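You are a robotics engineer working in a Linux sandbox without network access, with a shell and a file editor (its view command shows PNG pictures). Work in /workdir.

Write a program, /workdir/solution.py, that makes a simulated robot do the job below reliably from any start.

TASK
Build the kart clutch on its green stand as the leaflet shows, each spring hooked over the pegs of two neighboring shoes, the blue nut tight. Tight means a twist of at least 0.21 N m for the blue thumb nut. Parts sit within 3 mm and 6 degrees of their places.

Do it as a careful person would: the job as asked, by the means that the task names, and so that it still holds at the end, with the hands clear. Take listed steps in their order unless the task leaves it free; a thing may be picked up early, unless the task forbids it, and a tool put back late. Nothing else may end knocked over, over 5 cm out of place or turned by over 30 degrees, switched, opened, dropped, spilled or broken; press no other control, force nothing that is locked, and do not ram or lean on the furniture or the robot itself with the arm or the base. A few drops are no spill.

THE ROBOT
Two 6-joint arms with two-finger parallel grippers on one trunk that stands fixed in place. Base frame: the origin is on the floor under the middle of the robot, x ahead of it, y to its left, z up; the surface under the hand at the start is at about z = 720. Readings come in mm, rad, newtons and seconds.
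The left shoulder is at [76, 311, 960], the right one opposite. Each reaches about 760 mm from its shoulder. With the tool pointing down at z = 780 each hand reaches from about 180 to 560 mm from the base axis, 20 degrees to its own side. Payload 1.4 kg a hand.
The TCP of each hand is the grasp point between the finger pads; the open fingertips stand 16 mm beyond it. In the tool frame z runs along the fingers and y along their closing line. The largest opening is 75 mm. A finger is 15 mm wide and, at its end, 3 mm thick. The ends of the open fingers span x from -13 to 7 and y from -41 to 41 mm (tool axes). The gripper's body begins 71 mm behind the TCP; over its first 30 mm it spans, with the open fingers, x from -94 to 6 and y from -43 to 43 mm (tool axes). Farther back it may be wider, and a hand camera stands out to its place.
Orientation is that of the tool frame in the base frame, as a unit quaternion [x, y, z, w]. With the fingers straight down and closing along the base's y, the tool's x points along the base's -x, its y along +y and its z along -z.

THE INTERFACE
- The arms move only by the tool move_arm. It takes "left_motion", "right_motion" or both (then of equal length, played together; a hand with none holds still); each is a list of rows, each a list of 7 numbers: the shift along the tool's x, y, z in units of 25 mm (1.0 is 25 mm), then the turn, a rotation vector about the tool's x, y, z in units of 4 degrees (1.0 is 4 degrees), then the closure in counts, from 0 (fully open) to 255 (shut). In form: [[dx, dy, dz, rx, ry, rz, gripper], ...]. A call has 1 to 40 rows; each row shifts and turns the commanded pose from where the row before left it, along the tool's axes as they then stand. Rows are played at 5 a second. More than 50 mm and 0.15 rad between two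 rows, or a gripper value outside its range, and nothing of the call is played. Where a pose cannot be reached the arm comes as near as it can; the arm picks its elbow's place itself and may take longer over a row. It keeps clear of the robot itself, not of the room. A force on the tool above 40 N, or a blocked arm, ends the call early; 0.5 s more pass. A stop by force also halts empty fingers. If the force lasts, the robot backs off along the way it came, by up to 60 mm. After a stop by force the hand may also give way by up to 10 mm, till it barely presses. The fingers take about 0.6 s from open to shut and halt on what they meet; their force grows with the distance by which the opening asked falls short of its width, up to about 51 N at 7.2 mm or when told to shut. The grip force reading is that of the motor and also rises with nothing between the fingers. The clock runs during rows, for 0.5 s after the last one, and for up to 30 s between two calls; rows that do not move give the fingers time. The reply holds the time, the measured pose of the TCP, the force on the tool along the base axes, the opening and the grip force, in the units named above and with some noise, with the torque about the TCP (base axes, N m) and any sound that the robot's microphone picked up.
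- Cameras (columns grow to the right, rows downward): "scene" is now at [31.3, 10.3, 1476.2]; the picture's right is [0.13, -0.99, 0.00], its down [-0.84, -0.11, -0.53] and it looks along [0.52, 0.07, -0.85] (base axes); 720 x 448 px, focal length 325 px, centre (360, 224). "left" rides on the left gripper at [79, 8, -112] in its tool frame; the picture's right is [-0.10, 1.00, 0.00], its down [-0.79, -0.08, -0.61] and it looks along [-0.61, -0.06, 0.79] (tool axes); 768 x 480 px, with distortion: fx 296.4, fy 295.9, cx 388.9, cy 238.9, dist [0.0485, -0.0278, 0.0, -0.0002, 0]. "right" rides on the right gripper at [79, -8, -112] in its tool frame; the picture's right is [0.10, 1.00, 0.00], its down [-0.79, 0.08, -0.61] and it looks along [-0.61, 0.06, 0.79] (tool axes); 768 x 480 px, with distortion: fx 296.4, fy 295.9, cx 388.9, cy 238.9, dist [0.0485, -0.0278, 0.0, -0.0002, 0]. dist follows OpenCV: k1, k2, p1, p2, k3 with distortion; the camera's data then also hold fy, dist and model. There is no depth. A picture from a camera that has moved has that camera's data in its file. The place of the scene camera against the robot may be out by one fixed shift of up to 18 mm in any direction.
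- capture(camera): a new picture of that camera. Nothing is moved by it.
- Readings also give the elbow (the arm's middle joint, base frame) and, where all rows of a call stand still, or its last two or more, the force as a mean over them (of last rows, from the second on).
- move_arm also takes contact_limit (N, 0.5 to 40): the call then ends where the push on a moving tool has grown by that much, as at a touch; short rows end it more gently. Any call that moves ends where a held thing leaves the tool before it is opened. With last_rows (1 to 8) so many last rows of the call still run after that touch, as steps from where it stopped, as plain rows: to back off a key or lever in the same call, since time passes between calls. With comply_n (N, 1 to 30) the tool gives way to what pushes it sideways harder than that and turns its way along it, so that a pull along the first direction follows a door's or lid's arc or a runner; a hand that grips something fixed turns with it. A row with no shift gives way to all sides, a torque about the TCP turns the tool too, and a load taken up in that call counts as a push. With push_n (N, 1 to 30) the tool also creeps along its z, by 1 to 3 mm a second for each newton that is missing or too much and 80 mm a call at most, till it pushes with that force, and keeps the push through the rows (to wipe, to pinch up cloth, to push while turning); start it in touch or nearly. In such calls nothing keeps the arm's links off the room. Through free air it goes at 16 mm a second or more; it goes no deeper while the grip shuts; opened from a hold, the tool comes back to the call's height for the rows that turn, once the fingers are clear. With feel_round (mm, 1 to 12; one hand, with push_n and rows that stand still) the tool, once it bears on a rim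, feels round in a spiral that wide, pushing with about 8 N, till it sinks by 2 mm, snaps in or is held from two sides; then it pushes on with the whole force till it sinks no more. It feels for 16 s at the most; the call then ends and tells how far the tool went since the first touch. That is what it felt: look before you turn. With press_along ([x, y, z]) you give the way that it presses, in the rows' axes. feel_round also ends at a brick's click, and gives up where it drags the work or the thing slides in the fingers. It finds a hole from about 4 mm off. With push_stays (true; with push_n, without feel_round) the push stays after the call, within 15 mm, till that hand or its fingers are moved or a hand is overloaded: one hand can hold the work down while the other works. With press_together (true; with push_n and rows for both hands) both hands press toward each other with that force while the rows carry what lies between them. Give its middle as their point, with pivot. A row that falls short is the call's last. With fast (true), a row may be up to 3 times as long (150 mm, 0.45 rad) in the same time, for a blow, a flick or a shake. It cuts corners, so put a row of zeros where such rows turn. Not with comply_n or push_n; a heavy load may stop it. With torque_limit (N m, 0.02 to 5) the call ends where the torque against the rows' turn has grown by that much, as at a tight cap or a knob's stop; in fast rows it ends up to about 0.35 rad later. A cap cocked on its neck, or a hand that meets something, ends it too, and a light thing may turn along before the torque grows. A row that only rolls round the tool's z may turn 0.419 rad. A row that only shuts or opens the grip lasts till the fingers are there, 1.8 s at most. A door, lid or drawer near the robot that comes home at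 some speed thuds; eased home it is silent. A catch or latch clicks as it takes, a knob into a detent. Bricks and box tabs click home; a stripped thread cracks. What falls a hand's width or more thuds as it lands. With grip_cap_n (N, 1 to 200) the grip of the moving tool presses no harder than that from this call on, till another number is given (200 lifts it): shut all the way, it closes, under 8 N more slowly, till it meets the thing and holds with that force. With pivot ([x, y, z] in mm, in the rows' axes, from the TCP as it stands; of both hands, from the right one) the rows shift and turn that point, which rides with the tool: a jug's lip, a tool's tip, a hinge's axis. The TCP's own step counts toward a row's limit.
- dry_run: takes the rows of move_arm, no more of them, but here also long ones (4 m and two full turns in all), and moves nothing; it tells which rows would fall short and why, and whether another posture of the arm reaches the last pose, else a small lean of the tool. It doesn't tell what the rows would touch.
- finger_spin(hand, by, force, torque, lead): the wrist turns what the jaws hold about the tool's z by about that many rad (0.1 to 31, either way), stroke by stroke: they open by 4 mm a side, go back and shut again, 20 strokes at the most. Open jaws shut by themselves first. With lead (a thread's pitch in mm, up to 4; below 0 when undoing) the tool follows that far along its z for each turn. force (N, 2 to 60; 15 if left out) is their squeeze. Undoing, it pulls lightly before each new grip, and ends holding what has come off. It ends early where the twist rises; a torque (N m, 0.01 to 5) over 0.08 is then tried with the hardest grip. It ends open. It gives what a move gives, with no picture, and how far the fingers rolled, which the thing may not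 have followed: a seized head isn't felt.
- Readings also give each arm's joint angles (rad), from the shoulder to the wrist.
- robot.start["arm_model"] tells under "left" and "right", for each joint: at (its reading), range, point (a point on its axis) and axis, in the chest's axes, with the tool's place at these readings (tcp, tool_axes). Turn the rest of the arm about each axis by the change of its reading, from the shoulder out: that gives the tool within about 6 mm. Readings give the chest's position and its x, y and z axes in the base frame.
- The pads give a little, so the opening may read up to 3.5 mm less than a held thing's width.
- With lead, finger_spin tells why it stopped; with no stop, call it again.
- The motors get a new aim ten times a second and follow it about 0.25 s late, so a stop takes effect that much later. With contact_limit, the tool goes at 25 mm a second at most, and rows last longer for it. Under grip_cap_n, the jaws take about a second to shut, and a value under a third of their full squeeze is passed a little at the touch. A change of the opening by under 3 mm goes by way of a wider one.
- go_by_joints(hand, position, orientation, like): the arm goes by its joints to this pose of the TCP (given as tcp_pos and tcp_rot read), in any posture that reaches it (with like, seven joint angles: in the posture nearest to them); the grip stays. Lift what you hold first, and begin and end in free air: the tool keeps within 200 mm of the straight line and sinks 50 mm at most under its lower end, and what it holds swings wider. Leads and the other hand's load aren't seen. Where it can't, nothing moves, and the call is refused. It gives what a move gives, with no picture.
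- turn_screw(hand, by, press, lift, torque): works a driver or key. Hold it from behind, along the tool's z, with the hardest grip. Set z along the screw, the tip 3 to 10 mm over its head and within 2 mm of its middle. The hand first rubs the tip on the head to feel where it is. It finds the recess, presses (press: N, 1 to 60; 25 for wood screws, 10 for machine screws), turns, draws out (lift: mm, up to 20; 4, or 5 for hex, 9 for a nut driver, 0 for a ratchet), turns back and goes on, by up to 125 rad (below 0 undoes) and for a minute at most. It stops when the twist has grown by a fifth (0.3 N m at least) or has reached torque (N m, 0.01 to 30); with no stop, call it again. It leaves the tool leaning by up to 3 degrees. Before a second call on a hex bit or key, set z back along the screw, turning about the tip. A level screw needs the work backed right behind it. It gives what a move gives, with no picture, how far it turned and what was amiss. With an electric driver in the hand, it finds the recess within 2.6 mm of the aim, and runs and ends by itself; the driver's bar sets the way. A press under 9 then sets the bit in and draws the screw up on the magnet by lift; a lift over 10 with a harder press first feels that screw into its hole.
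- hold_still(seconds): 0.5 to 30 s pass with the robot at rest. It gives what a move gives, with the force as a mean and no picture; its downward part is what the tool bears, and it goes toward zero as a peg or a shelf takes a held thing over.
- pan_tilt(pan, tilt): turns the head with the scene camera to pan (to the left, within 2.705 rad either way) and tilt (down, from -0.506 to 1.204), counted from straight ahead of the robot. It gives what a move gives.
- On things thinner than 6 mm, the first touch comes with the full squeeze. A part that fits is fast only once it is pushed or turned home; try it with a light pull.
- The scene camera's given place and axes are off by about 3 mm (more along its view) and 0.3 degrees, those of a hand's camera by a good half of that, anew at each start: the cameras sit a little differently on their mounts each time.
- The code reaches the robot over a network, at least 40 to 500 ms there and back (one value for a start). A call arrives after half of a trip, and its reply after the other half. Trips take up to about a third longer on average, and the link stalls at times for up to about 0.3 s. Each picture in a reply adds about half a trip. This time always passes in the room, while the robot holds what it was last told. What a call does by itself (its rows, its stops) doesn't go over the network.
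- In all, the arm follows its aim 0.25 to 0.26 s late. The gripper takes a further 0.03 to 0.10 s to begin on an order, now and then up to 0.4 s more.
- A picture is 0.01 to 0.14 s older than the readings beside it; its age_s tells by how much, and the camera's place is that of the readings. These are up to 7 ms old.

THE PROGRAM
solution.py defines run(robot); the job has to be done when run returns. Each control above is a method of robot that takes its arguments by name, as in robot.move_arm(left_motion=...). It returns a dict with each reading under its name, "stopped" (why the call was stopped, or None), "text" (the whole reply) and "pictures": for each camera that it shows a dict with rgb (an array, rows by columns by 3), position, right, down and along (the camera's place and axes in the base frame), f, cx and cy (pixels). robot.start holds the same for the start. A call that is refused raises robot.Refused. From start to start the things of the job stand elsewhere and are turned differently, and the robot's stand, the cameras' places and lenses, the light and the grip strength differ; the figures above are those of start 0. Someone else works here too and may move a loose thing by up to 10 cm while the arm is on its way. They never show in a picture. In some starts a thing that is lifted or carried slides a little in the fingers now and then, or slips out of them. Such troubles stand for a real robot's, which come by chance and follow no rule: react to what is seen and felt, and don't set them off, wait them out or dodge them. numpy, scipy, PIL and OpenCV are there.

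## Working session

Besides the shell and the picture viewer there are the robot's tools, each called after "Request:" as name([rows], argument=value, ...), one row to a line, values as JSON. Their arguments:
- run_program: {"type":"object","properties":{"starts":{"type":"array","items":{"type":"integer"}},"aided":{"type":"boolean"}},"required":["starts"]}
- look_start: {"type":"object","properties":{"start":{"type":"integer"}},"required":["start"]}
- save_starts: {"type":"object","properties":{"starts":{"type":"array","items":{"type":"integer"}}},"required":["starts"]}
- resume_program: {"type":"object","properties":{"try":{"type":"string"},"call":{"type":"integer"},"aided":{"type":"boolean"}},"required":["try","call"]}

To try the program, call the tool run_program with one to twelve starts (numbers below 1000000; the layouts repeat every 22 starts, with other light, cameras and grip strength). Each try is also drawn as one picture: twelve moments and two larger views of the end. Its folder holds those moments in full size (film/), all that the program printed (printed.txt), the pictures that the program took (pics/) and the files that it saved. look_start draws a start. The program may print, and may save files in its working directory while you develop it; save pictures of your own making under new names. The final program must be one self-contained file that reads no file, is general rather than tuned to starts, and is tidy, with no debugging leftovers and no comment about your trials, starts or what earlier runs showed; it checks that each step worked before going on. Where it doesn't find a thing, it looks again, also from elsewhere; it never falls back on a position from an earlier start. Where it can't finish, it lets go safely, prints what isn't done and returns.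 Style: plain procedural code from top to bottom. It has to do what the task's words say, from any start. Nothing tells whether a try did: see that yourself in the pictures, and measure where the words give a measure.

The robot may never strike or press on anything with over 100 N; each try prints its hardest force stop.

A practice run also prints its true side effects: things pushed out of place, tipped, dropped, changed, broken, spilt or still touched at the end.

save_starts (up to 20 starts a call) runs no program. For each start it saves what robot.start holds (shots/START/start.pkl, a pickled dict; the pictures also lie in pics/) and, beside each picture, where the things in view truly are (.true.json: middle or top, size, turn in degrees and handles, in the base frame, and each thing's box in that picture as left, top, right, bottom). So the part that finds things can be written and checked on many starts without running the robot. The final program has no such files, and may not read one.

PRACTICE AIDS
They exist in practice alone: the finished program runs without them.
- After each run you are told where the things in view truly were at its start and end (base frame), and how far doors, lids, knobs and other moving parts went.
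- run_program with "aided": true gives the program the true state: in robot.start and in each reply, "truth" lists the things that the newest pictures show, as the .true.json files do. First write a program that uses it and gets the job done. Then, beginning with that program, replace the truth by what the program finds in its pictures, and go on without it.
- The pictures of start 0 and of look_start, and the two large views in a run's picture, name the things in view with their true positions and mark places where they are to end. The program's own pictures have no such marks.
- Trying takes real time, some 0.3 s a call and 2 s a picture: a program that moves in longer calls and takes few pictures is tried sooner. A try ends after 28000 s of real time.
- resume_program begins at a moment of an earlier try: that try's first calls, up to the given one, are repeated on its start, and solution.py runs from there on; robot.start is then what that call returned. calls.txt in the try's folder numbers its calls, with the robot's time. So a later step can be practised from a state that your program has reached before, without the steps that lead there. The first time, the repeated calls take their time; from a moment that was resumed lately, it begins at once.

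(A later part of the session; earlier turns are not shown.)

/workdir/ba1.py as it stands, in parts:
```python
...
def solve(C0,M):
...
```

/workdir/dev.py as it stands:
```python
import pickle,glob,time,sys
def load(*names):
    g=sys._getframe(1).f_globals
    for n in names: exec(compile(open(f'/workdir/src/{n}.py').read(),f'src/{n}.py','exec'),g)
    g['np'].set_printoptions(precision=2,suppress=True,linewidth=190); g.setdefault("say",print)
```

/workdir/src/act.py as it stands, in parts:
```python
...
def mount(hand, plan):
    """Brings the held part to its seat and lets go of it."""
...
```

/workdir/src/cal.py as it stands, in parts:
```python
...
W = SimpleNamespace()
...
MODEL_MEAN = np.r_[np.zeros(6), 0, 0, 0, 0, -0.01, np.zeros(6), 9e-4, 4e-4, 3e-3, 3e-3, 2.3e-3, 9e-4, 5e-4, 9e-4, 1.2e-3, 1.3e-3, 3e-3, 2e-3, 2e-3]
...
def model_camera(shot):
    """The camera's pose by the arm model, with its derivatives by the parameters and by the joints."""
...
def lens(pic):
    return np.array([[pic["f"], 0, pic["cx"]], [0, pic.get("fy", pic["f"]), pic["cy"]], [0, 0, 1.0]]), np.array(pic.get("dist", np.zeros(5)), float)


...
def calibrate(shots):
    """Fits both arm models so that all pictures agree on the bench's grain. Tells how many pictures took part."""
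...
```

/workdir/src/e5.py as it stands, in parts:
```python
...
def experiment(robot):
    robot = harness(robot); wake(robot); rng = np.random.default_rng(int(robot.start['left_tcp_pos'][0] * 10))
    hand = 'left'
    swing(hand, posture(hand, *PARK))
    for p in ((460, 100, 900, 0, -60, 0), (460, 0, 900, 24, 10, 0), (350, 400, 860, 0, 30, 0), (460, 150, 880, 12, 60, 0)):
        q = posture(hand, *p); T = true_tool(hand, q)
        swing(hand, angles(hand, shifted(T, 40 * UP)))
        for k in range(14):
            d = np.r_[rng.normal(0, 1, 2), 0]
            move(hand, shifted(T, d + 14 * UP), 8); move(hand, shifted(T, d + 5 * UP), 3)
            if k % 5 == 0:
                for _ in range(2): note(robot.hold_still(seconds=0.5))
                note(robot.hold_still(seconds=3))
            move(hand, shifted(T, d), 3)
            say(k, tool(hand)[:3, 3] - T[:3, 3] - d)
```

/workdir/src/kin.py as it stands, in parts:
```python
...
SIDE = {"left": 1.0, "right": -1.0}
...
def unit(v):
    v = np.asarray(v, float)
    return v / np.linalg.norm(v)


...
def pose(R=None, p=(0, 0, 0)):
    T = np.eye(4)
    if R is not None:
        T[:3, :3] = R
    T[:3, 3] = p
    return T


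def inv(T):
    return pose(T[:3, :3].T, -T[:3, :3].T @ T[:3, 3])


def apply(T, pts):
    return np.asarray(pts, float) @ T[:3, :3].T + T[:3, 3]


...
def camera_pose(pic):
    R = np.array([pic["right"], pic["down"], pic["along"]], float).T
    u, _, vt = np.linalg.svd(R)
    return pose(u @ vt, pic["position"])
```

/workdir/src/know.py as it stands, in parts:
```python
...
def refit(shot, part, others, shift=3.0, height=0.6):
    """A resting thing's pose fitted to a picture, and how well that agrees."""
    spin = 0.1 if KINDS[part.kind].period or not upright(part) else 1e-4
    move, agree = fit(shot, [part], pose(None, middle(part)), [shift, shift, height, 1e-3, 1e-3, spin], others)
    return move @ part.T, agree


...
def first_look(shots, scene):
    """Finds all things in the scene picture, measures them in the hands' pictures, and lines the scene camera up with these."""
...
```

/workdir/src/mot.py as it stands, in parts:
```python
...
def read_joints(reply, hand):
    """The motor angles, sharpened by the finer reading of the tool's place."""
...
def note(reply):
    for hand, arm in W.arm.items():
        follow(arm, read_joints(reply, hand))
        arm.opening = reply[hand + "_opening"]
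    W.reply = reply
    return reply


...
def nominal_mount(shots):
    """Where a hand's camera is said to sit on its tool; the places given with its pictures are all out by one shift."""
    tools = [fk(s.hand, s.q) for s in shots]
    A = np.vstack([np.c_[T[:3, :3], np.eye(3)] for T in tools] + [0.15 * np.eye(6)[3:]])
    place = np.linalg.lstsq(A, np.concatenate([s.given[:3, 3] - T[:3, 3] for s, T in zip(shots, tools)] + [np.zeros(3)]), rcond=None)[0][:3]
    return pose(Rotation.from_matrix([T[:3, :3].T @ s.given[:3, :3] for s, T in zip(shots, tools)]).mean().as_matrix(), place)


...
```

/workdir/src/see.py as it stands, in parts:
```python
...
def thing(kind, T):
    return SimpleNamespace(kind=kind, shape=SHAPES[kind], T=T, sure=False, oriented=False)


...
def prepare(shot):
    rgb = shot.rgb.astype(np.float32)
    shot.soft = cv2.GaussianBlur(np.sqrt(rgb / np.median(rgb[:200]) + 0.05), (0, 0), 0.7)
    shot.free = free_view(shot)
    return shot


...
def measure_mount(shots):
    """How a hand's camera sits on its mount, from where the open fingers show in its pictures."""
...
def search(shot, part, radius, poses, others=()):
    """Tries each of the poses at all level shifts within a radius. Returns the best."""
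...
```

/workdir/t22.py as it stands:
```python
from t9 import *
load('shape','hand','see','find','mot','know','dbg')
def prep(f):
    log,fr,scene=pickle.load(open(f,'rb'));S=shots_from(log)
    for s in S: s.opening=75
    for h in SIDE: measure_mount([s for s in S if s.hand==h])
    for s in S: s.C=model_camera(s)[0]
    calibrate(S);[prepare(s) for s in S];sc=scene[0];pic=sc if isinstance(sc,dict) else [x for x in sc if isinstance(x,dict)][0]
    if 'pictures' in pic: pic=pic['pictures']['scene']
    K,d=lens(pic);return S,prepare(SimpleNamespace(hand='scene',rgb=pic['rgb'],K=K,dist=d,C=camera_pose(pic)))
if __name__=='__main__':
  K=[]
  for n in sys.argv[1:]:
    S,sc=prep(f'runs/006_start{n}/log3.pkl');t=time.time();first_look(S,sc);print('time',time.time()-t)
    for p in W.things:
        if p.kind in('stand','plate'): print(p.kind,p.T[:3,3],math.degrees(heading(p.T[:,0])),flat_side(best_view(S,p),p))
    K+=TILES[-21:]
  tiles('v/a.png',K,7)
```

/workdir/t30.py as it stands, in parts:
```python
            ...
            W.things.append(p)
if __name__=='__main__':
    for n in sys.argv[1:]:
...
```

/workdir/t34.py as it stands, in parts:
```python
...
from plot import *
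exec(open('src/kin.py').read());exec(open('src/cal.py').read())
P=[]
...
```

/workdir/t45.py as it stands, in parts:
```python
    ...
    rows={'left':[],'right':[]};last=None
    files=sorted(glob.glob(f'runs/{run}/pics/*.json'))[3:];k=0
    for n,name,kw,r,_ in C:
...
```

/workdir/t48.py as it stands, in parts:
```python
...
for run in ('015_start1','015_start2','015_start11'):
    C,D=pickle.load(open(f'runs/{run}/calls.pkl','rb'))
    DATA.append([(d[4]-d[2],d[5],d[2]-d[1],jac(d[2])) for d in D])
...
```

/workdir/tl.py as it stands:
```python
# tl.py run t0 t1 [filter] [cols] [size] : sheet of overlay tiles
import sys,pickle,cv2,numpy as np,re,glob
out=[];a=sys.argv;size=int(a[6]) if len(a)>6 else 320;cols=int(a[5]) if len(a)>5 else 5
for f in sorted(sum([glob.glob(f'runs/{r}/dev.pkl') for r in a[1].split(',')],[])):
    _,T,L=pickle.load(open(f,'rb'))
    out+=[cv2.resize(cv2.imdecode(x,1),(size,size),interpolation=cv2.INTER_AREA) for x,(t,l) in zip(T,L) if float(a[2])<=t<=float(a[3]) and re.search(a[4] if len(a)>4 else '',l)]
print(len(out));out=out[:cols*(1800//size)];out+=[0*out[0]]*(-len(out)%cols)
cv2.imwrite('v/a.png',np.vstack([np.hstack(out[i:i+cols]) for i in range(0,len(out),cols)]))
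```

View /workdir/v/a.png

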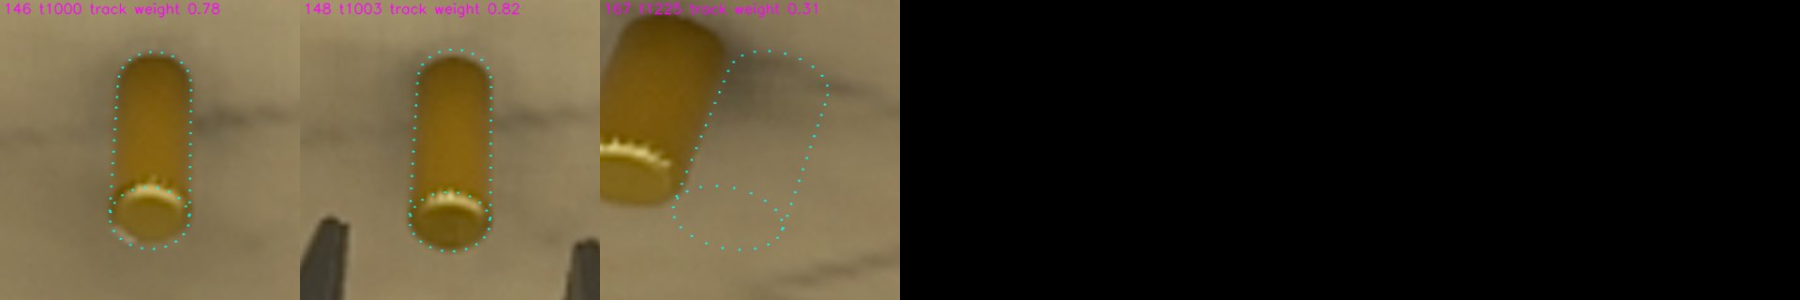

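```bash
cd /workdir && grep -E 'mount|pick|stand|relay|calib|head|down|grip|slid' runs/014_start14/log.txt | cut -c1-130 | grep -v PROBE | head -120
```

```text
  51 mount left [-0.13  0.99 -1.2 ] 0.9700084044815954
  94 mount right [-0.03 -3.09 -4.73] 0.9685566978711299
  94 calibrated {'left': np.int64(9), 'right': np.int64(9)}
  94 head [  0.45   2.72 -10.43] 1.7419392394250537 [2.2, 0.3, 0.5, 0.7, 0.9, 2.1]
 143 flat stand [1.15 1.3  1.19 1.17] -178.4153819798256
 143 pick spacer [465.52 120.62 719.79] left w 29.6 tilt 12 way 330 cost 0.5
 156   down [-0.86 -0.1   0.23]
 158   grip 28.6 29.6 55.8 [ 0.24 -0.27  0.07]
 161 mount spacer 0 cost 0.3 psi -28
 167   stand 0.75 [452.36  10.43 719.32] [ 1.6  -0.33  0.94] [-0.39  0.12 -0.26]
 169   stand 0.74 [452.3   10.62 719.22] [-0.19 -0.09 -0.1 ] [-0.35  0.12 -0.03]
 176   slid [-0.62  1.27  0.55] 1
 176   stand 0.75 [452.37  10.69 719.25] [-0.14 -0.1   0.03] [-0.19  0.06 -0.03]
 180   stand 0.69 [453.08  11.86 721.5 ] [-1.19  0.61  2.24] [-0.07  0.02  0.18]
 190 pick plate [315.37 260.77 720.87] left w 27.2 tilt 12 way 45 cost 0.4
 200   down [ 0.83 -0.41 -0.11]
 202   grip 26.8 27.2 55.5 [ 0.89  0.45 -0.27]
 204 mount plate 0 cost 0.2 psi -43
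 210   stand 0.79 [453.38  10.63 723.32] [1.12 0.25 1.82] [-0.06 -0.1  -0.13]
 213   stand 0.76 [453.72  10.24 718.86] [ 0.1   0.26 -4.46] [ 0.01 -0.38  0.33]
 247   stand 0.78 [453.31  11.34 720.48] [-0.84 -0.39  1.61] [ 0.02 -0.12 -0.24]
 293   stand 0.76 [453.71   9.73 723.23] [1.61 0.34 2.76] [ 0.05 -0.13 -0.07]
 376   stand 0.80 [454.13  11.82 723.63] [-2.11  0.67  0.4 ] [-0.14 -0.16  0.06]
 408   stand 0.75 [454.31  11.66 723.7 ] [0.25 0.14 0.08] [-0.11 -0.08 -0.05]
 412   stand 0.75 [453.9   11.83 720.26] [-0.12 -0.39 -3.44] [-0.13 -0.02  0.09]
 417   stand 0.75 [454.19  11.7  718.62] [ 0.07  0.33 -1.64] [-0.16 -0.08 -0.01]
 439   stand 0.75 [453.87  12.03 717.75] [-0.38 -0.37 -0.88] [-0.11 -0.12 -0.08]
 460   stand 0.78 [453.61  11.68 718.91] [ 0.22 -0.24  1.16] [-0.13 -0.23  0.  ]
 483   slid [-1.51  0.4   0.68] 0
 483   stand 0.72 [453.3   11.81 719.92] [ 0.1  -0.36  1.02] [-0.08 -0.    0.18]
 487   stand 0.66 [453.21  11.35 722.29] [ 0.4  -0.33  2.37] [ 0.14 -0.06 -0.13]
 487 pick shoe [ 342.78 -184.21  720.55] right w 30.4 tilt 12 way 180 cost 1.0
 506   down [ 2.43 -0.79 -0.95]
 508   grip 30.6 30.4 55.9 [ 1.8  -0.81 -1.78]
 510 mount shoe 3 cost 0.5 psi -0
 518   stand 0.80 [452.2   11.6  719.53] [-0.21 -1.19 -2.76] [ 0.32  0.   -0.01]
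 520   stand 0.83 [452.65  11.03 719.61] [0.57 0.56 0.08] [ 0.2  -0.01 -0.09]
 573   stand 0.82 [452.19  11.23 719.14] [-0.34 -0.2  -0.47] [-0.04 -0.13  0.05]
 635   stand 0.82 [451.84  11.43 719.17] [-0.08 -0.34  0.03] [-0.05 -0.01  0.12]
 711   stand 0.82 [453.24  11.27 720.25] [0.18 1.38 1.08] [-0.03 -0.03 -0.2 ]
 741   stand 0.82 [452.93  10.89 719.9 ] [ 0.37 -0.53 -0.35] [ 0.18 -0.04 -0.04]
 745   stand 0.82 [453.27  10.63 719.91] [0.2  0.36 0.01] [ 0.15 -0.09 -0.  ]
 748   stand 0.72 [452.24  10.41 718.08] [ 0.15 -0.85 -1.82] [-0.03 -0.13  0.07]
 768   stand 0.72 [452.79  10.46 718.19] [-0.03  0.3   0.11] [ 0.22 -0.13 -0.05]
 776   slid [-0.85  0.15  1.95] 0
 776   stand 0.76 [453.56  10.37 718.6 ] [0.09 0.64 0.41] [ 0.34 -0.14 -0.02]
 781   stand 0.75 [453.66  10.84 719.45] [-0.33 -0.17  0.84] [ 0.61 -0.01 -0.03]
 781 pick shoe [ 541.22 -212.99  720.35] right w 30.4 tilt 24 way 0 cost 4.0
 793   down [-1.55 -0.13 -0.9 ]
 794   grip 30.6 30.4 56.3 [-1.47  0.63 -1.18]
 797 mount shoe 1 cost 3.4 psi -1
 804   stand 0.68 [451.19  10.54 718.42] [ 0.17 -1.7  -1.03] [-0.14 -0.08  0.14]
 807   stand 0.66 [452.5   10.86 719.46] [-0.14  1.06  1.04] [ 0.11  0.06 -0.17]
 812   slid [0.45 0.12 0.05] 0
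 812   stand 0.63 [451.69  11.05 719.32] [-0.37 -0.45 -0.14] [-0.23 -0.09  0.32]
 817   stand 0.68 [452.56  11.57 719.96] [-0.34  0.39  0.64] [ 0.24  0.06 -0.15]
 817 pick shoe [576.61  89.   720.43] left w 2.7 tilt 24 way 300 cost 7.4
 839   down [-2.32  2.06 -1.6 ]
 841   grip 2.7 2.7 55.6 [-1.63  2.01 -1.49]
 844 relay shoe inf
 853   set down [ 0.19 -0.37 -0.22]
 856 pick shoe [390.3  309.76 720.  ] left w 30.4 tilt 0 way 180 cost 0.7
 868   down [ 2.05 -1.12 -0.65]
 870   grip 30.4 30.4 56.1 [ 2.16 -0.52 -0.94]
 872 mount shoe 2 cost 0.5 psi -90
 880   stand 0.53 [454.64  11.41 719.59] [-0.14  2.36 -0.37] [-0.03 -0.27  0.17]
 883   stand 0.53 [454.48  11.64 719.25] [-0.06 -0.19 -0.34] [ 0.01 -0.1   0.03]
 887   stand 0.57 [454.49  11.26 718.51] [ 0.63  0.02 -0.74] [-0.01  0.14  0.1 ]
 909   slid [-1.7   2.72  1.41] 0
 909   stand 0.60 [453.43  10.7  718.58] [ 0.42 -1.01  0.07] [-0.08  0.03 -0.07]
 914   stand 0.57 [453.73   9.82 719.71] [0.31 0.35 1.12] [-0.15 -0.52 -0.28]
 914 pick shoe [ 762.69 -295.14  720.12] right w 2.7 tilt 57 way 15 cost 8.1
 935   down [3.09 0.25 2.19]
 937   grip 2.4 2.7 56.0 [4.01 0.52 2.61]
 939 relay shoe inf
 949   set down [4.65 0.36 3.65]
 952 pick shoe [ 320.07 -154.86  720.  ] right w 30.4 tilt -12 way 0 cost 2.0
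 963   down [ 2.02 -0.67 -0.59]
 965   grip 30.6 30.4 55.5 [ 1.23 -0.65 -0.92]
 967 mount shoe 0 cost 1.6 psi -90
 978   stand 0.67 [452.67  11.25 719.96] [-0.82 -0.67  0.26] [-0.5   0.08  0.03]
 981   stand 0.68 [452.36  11.42 720.61] [-0.27 -0.3   0.65] [-0.5  -0.01  0.27]
 986   slid [-1.07  0.35  0.41] 0
 986   stand 0.67 [452.08  11.98 720.62] [-0.56 -0.25  0.02] [-0.51  0.   -0.15]
 991   stand 0.70 [452.6   11.1  720.64] [0.76 0.24 0.04] [-0.26 -0.14 -0.27]
 991 pick weight [ 402.56 -234.86  719.92] right w 8.8 tilt 12 way 15 cost 1.8
1007   down [0.29 1.4  1.72]
1008   grip 7.5 8.8 55.9 [0.01 1.26 1.56]
1011 mount weight 3 cost 1.6 psi -32
1018   stand 0.74 [451.81  11.56 719.4 ] [-0.86 -1.39 -1.21] [ 0.31 -0.5   0.28]
1022   stand 0.73 [452.15  11.42 719.  ] [ 0.16  0.29 -0.33] [ 0.36 -0.49 -0.11]
1072   stand 0.68 [452.15  11.84 719.9 ] [-0.55  0.23  1.02] [ 0.15 -0.62 -0.22]
1115   stand 0.68 [451.9   11.78 719.72] [ 0.05 -0.6   0.07] [ 0.49 -0.63  0.05]
1172   stand 0.64 [451.59  11.54 719.86] [ 0.3  -0.22  0.64] [ 0.37 -0.57  0.07]
1176   stand 0.70 [450.06  11.43 722.08] [ 0.6  -1.19  3.24] [ 0.02 -0.08 -1.64]
1198   stand 0.48 [448.37  12.71 723.37] [-1.2  -1.68  3.29] [-0.05 -0.04  0.35]
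1213   slid [0.58 0.1  3.47] 3
1213   stand 0.32 [447.56  12.4  718.96] [ 0.42 -1.09 -0.48] [0.11 0.01 0.03]
1218   stand 0.39 [446.02  13.43 711.03] [-0.94 -1.65 -0.33] [-0.   -0.02  0.04]
1218 pick weight [ 523.19 -142.96  719.87] right w 8.8 tilt 12 way 15 cost 4.2
    pick(plan, seats)
  File "solution.py", line 1363, in pick
```

```bash
cd /workdir && awk '$1>=1150 && $1<=1226' runs/014_start14/log.txt | cut -c1-260; python3 tl.py '014_start14' 1170 1230 'stand' 3 600
```

```text
1160 PROBE weight [-1.8  -1.04] [-0.9  -1.07  5.47] [-1.05 -1.6  -0.93] scrub [-0.36 -0.49 -0.21]
1169 PROBE weight [ 2.11 -0.46] [ 1.76 -0.99  2.16] [ 2.21  0.25 -0.3 ] push [ 0.98 -0.12 -1.96]
1172   stand 0.64 [451.59  11.54 719.86] [ 0.3  -0.22  0.64] [ 0.37 -0.57  0.07]
1172     adjust plate 0.00 [0. 0. 0.] -0.1
1172     adjust shoe 0.00 [ 0.  0. -0.] 0.1
1172   held 0.65 [-5.35 -0.39 -0.16] [ 0.08 -0.12 -0.  ] opening 7.7
1176   peck [0. 0.] [-3.99  2.35  4.01] [-3.44  1.6  -0.58]
1176   stand 0.70 [450.06  11.43 722.08] [ 0.6  -1.19  3.24] [ 0.02 -0.08 -1.64]
1176     adjust plate 0.00 [0. 0. 0.] -0.1
1176     adjust shoe 0.00 [0. 0. 0.] 0.2
1176   held 0.70 [3.62 0.24 0.02] [0.05 0.03 0.  ] opening 7.7
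1184   peck [-0.26  0.24] [0.11 0.61 3.53] [-0.15 -0.48 -1.99]
1191   peck [ 0.04 -0.49] [-2.54 -2.36  0.83] [-2.22 -1.99 -2.44]
1198   peck [0.37 0.48] [ 1.18 -0.2   6.15] [ 0.24 -0.01 -1.89]
1198   stand 0.48 [448.37  12.71 723.37] [-1.2  -1.68  3.29] [-0.05 -0.04  0.35]
1198     adjust plate 0.00 [ 0.  0. -0.] -0.2
1198     adjust shoe 0.00 [0. 0. 0.] 0.2
1198   held 0.62 [0.35 0.32 0.18] [ 0.03  0.13 -0.  ] opening 7.7
1205   peck [-0.69 -0.12] [ 2.18 -0.64  3.88] [ 2.45  0.07 -1.76]
1212   peck [ 0.66 -0.42] [ 1.06 -0.17  3.48] [  0.63   0.3  -12.52]
1213   slid [0.58 0.1  3.47] 3
1213   stand 0.32 [447.56  12.4  718.96] [ 0.42 -1.09 -0.48] [0.11 0.01 0.03]
1213     adjust plate 0.00 [0. 0. 0.] -0.4
1213     adjust shoe 0.00 [0. 0. 0.] 0.4
1213   held 0.41 [1.28 0.38 0.18] [ 0.02  0.16 -0.  ] opening 7.7
1218   stand 0.39 [446.02  13.43 711.03] [-0.94 -1.65 -0.33] [-0.   -0.02  0.04]
1218     adjust plate 0.00 [ 0.  0. -0.] -0.8
1218     adjust shoe 0.00 [ 0.  0. -0.] 0.8
1218 # 543 weight
1218 pick weight [ 523.19 -142.96  719.87] right w 8.8 tilt 12 way 15 cost 4.2
1225 Traceback (most recent call last):
1225 end, cpu 96
5
```

View /workdir/v/a.png

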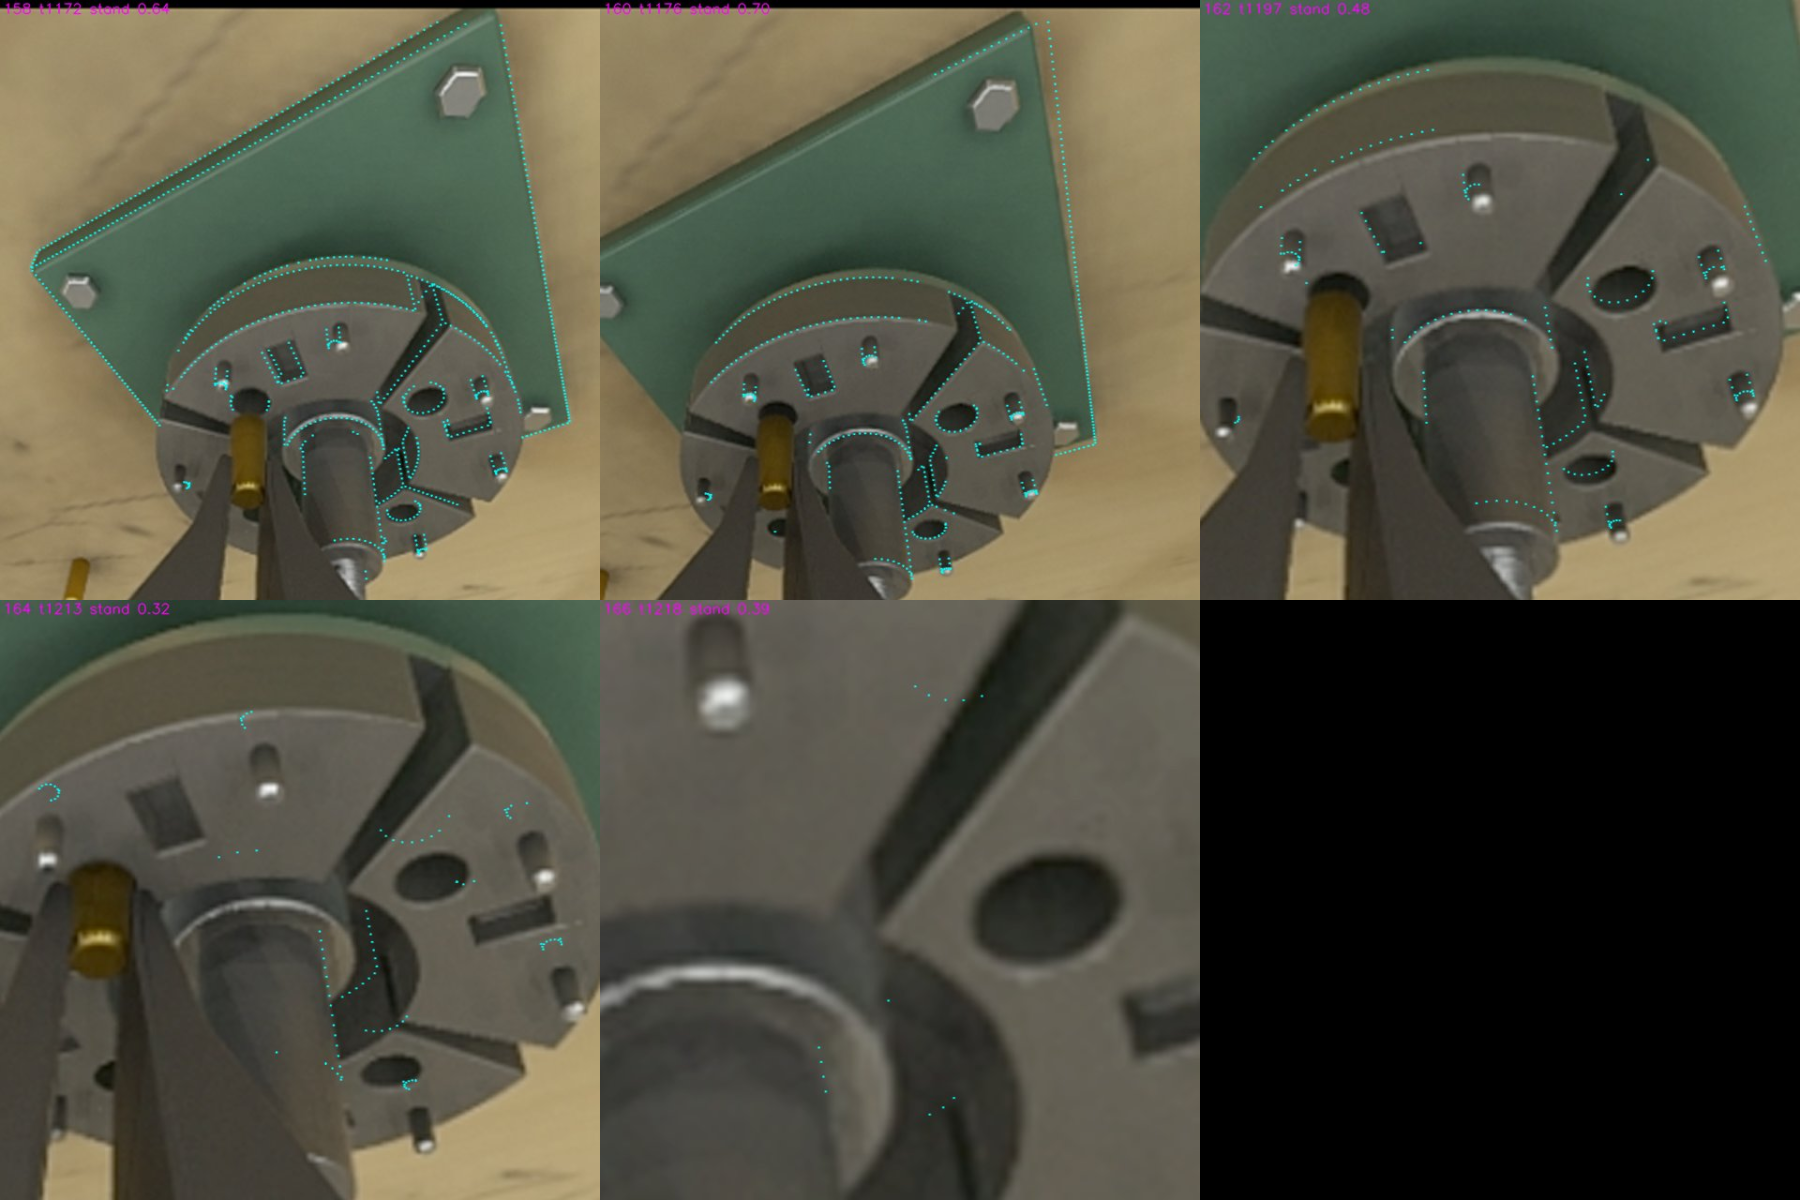

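```bash
cd /workdir && python3 - <<'E'
s=open('src/kin.py').read()
s=s.replace('''    return pose(T[:3, :3].T, -T[:3, :3].T @ T[:3, 3])''','''    return np.linalg.inv(T)''')
open('src/kin.py','w').write(s)
E
python3 tl.py '014_*,006_*' 0 130 '^nut' 6 300
```

```text
8
```

View /workdir/v/a.png

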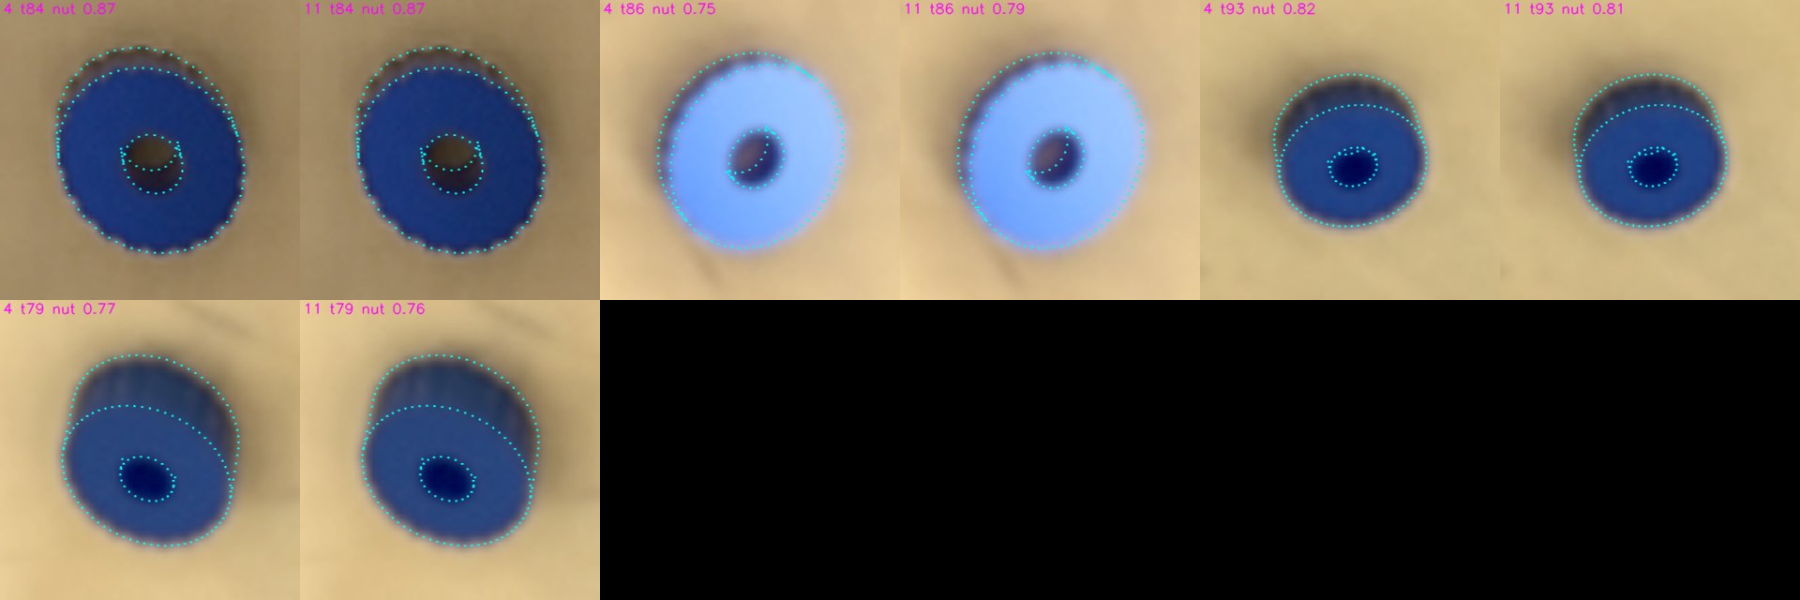

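```bash
cd /workdir && cat t31.py; cat > t49.py <<'E'
from dev import *
import json
from PIL import Image
load('kin','cal','shape','hand','see','find','mot','know','plan','act','dbg')
def replay(run):
    C,D=pickle.load(open(f'runs/{run}/calls.pkl','rb'))
    files=sorted(glob.glob(f'runs/{run}/pics/*.json'))[3:];k=0;last=None;shots=[]
    W.model={h:MODEL_MEAN.copy() for h in SIDE};W.mount={};W.head=np.eye(4);W.arm={};W.reply={'t':0}
    for n,name,kw,r,_ in C:
        if name=='capture':
            f=files[k];k+=1;j=json.load(open(f));K,dist=lens(j);h=kw['camera']
            s=SimpleNamespace(hand=h,rgb=np.array(Image.open(f[:-4]+'png').convert('RGB')),K=K,dist=dist,C=camera_pose(j),given=camera_pose(j))
            if h=='scene': scene=prepare(s);break
            a=W.arm[h];s.q,s.slack,s.scatter,s.opening=a.q,a.slack,np.zeros(6),a.opening;shots.append(s)
        elif 'left_tcp_pos' in r:
            if not W.arm: W.arm={h:SimpleNamespace(q=read_joints(r,h),slack=np.zeros(6),held=None) for h in SIDE}
            note(r)
    for h in SIDE:
        own=[s for s in shots if s.hand==h];W.mount[h]=nominal_mount(own);measure_mount(own)
        for s in own: s.C=model_camera(s)[0]
    calibrate(shots);return [prepare(s) for s in shots],scene
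if __name__=='__main__':
  for run in ('014_start1','014_start14'):
    shots,scene=replay(run);first_look(shots,scene)
    print([ (p.kind,p.T[:2,3].round(1).tolist()) for p in W.things])
    for kind in ('nut','spacer'):
        nut=[p for p in W.things if p.kind==kind][0];A=np.zeros((3,3));b=np.zeros(3)
        for s in shots:
            if np.linalg.norm(s.C[:3,3]-nut.T[:3,3])>400: continue
            T,ag=refit(s,thing(kind,search(s,nut,8,[nut.T])),[])
            if ag>.6:
                top=apply(T,[0,0,nut.shape.height]);d=unit(top-s.C[:3,3]);M=np.eye(3)-np.outer(d,d);A+=M;b+=M@top
        print(kind,np.linalg.solve(A,b),np.linalg.eigvalsh(A))
E
python3 t49.py
```

```text
from t22 import *
import cProfile,pstats
K=[]
for n in sys.argv[1:]:
    f=f'v/S{n}.pkl'
    if not os.path.exists(f):
        S,sc=prep(f'runs/006_start{n}/log3.pkl')
        for s in S+[sc]: del s.soft,s.free
        pickle.dump((S,sc,W.model,W.mount),open(f,'wb'))
    S,sc,W.model,W.mount=pickle.load(open(f,'rb'));[prepare(s) for s in S+[sc]]
    pr=cProfile.Profile();pr.enable();first_look(S,sc);pr.disable()
    pickle.dump(([(p.kind,p.T) for p in W.things],W.bench,W.model,W.mount),open(f'v/W{n}.pkl','wb'))
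    K+=TILES[-21:][7:11]+TILES[-4:]
    print([(p.kind,p.T[:3,3].round()) for p in W.things if not p.sure or not upright(p) or abs(p.T[2,3]-720)>2.5])
tiles(f'v/a{sys.argv[1]}.png',K,8)
pstats.Stats(pr).sort_stats('cumtime').print_stats(14)
  96 mount left [ 1.24 -0.13 -0.87] 0.9703831634844242
  96 mount right [1.02 0.66 1.47] 0.969735553519405
  96 head [ -6.48  -0.54 -10.18] -2.143238732782206 [3.4, 0.6, 1.6, 0.4, 3.2, 1.8]
[('stand', [461.0, 135.1]), ('board', [493.1, -189.1]), ('drum', [618.3, 112.9]), ('plate', [569.9, 303.7]), ('guard', [510.8, 443.2]), ('nut', [431.9, 324.5]), ('bush', [298.8, 527.0]), ('spring', [568.5, -206.1]), ('spring', [470.1, -188.2]), ('spring', [519.4, -196.6]), ('spring', [421.0, -179.6]), ('washer', [487.0, -240.3]), ('shoe', [410.7, -11.8]), ('shoe', [310.4, -163.2]), ('shoe', [499.7, -323.0]), ('shoe', [514.2, -21.8]), ('spacer', [500.9, 595.7]), ('weight', [676.7, -272.6]), ('weight', [387.8, -199.9]), ('weight', [586.9, -251.8]), ('weight', [358.1, 74.4])]
nut [431.57 325.9  735.57] [0.83 3.27 3.9 ]
spacer [ 360.34  375.41 1024.  ] [0. 1. 1.]
 107 mount left [-0.85  2.17 -2.13] 0.969974946065638
 107 mount right [-0.3  -2.02 -5.51] 0.9676489911755385
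 107 head [  1.12   4.3  -13.25] 1.6153287710328617 [1.9, 0.1, 0.6, 0.7, 0.7, 2.1]
[('stand', [450.8, 13.0]), ('board', [396.4, -367.6]), ('drum', [524.8, 213.9]), ('plate', [315.2, 260.5]), ('guard', [566.9, 378.7]), ('nut', [383.9, 421.9]), ('bush', [319.3, 50.4]), ('spring', [472.3, -359.6]), ('spring', [423.0, -364.7]), ('spring', [323.7, -376.1]), ('spring', [373.3, -370.4]), ('washer', [403.5, -414.6]), ('shoe', [341.9, -183.1]), ('shoe', [575.1, 88.9]), ('shoe', [539.4, -211.8]), ('shoe', [759.7, -294.1]), ('spacer', [464.7, 120.7]), ('weight', [564.6, -271.3]), ('weight', [521.5, -142.1]), ('weight', [619.5, -91.2]), ('weight', [401.2, -233.4])]
nut [382.63 419.73 734.92] [0.32 2.78 2.9 ]
spacer [464.59 120.71 727.62] [0.71 4.32 4.97]
```

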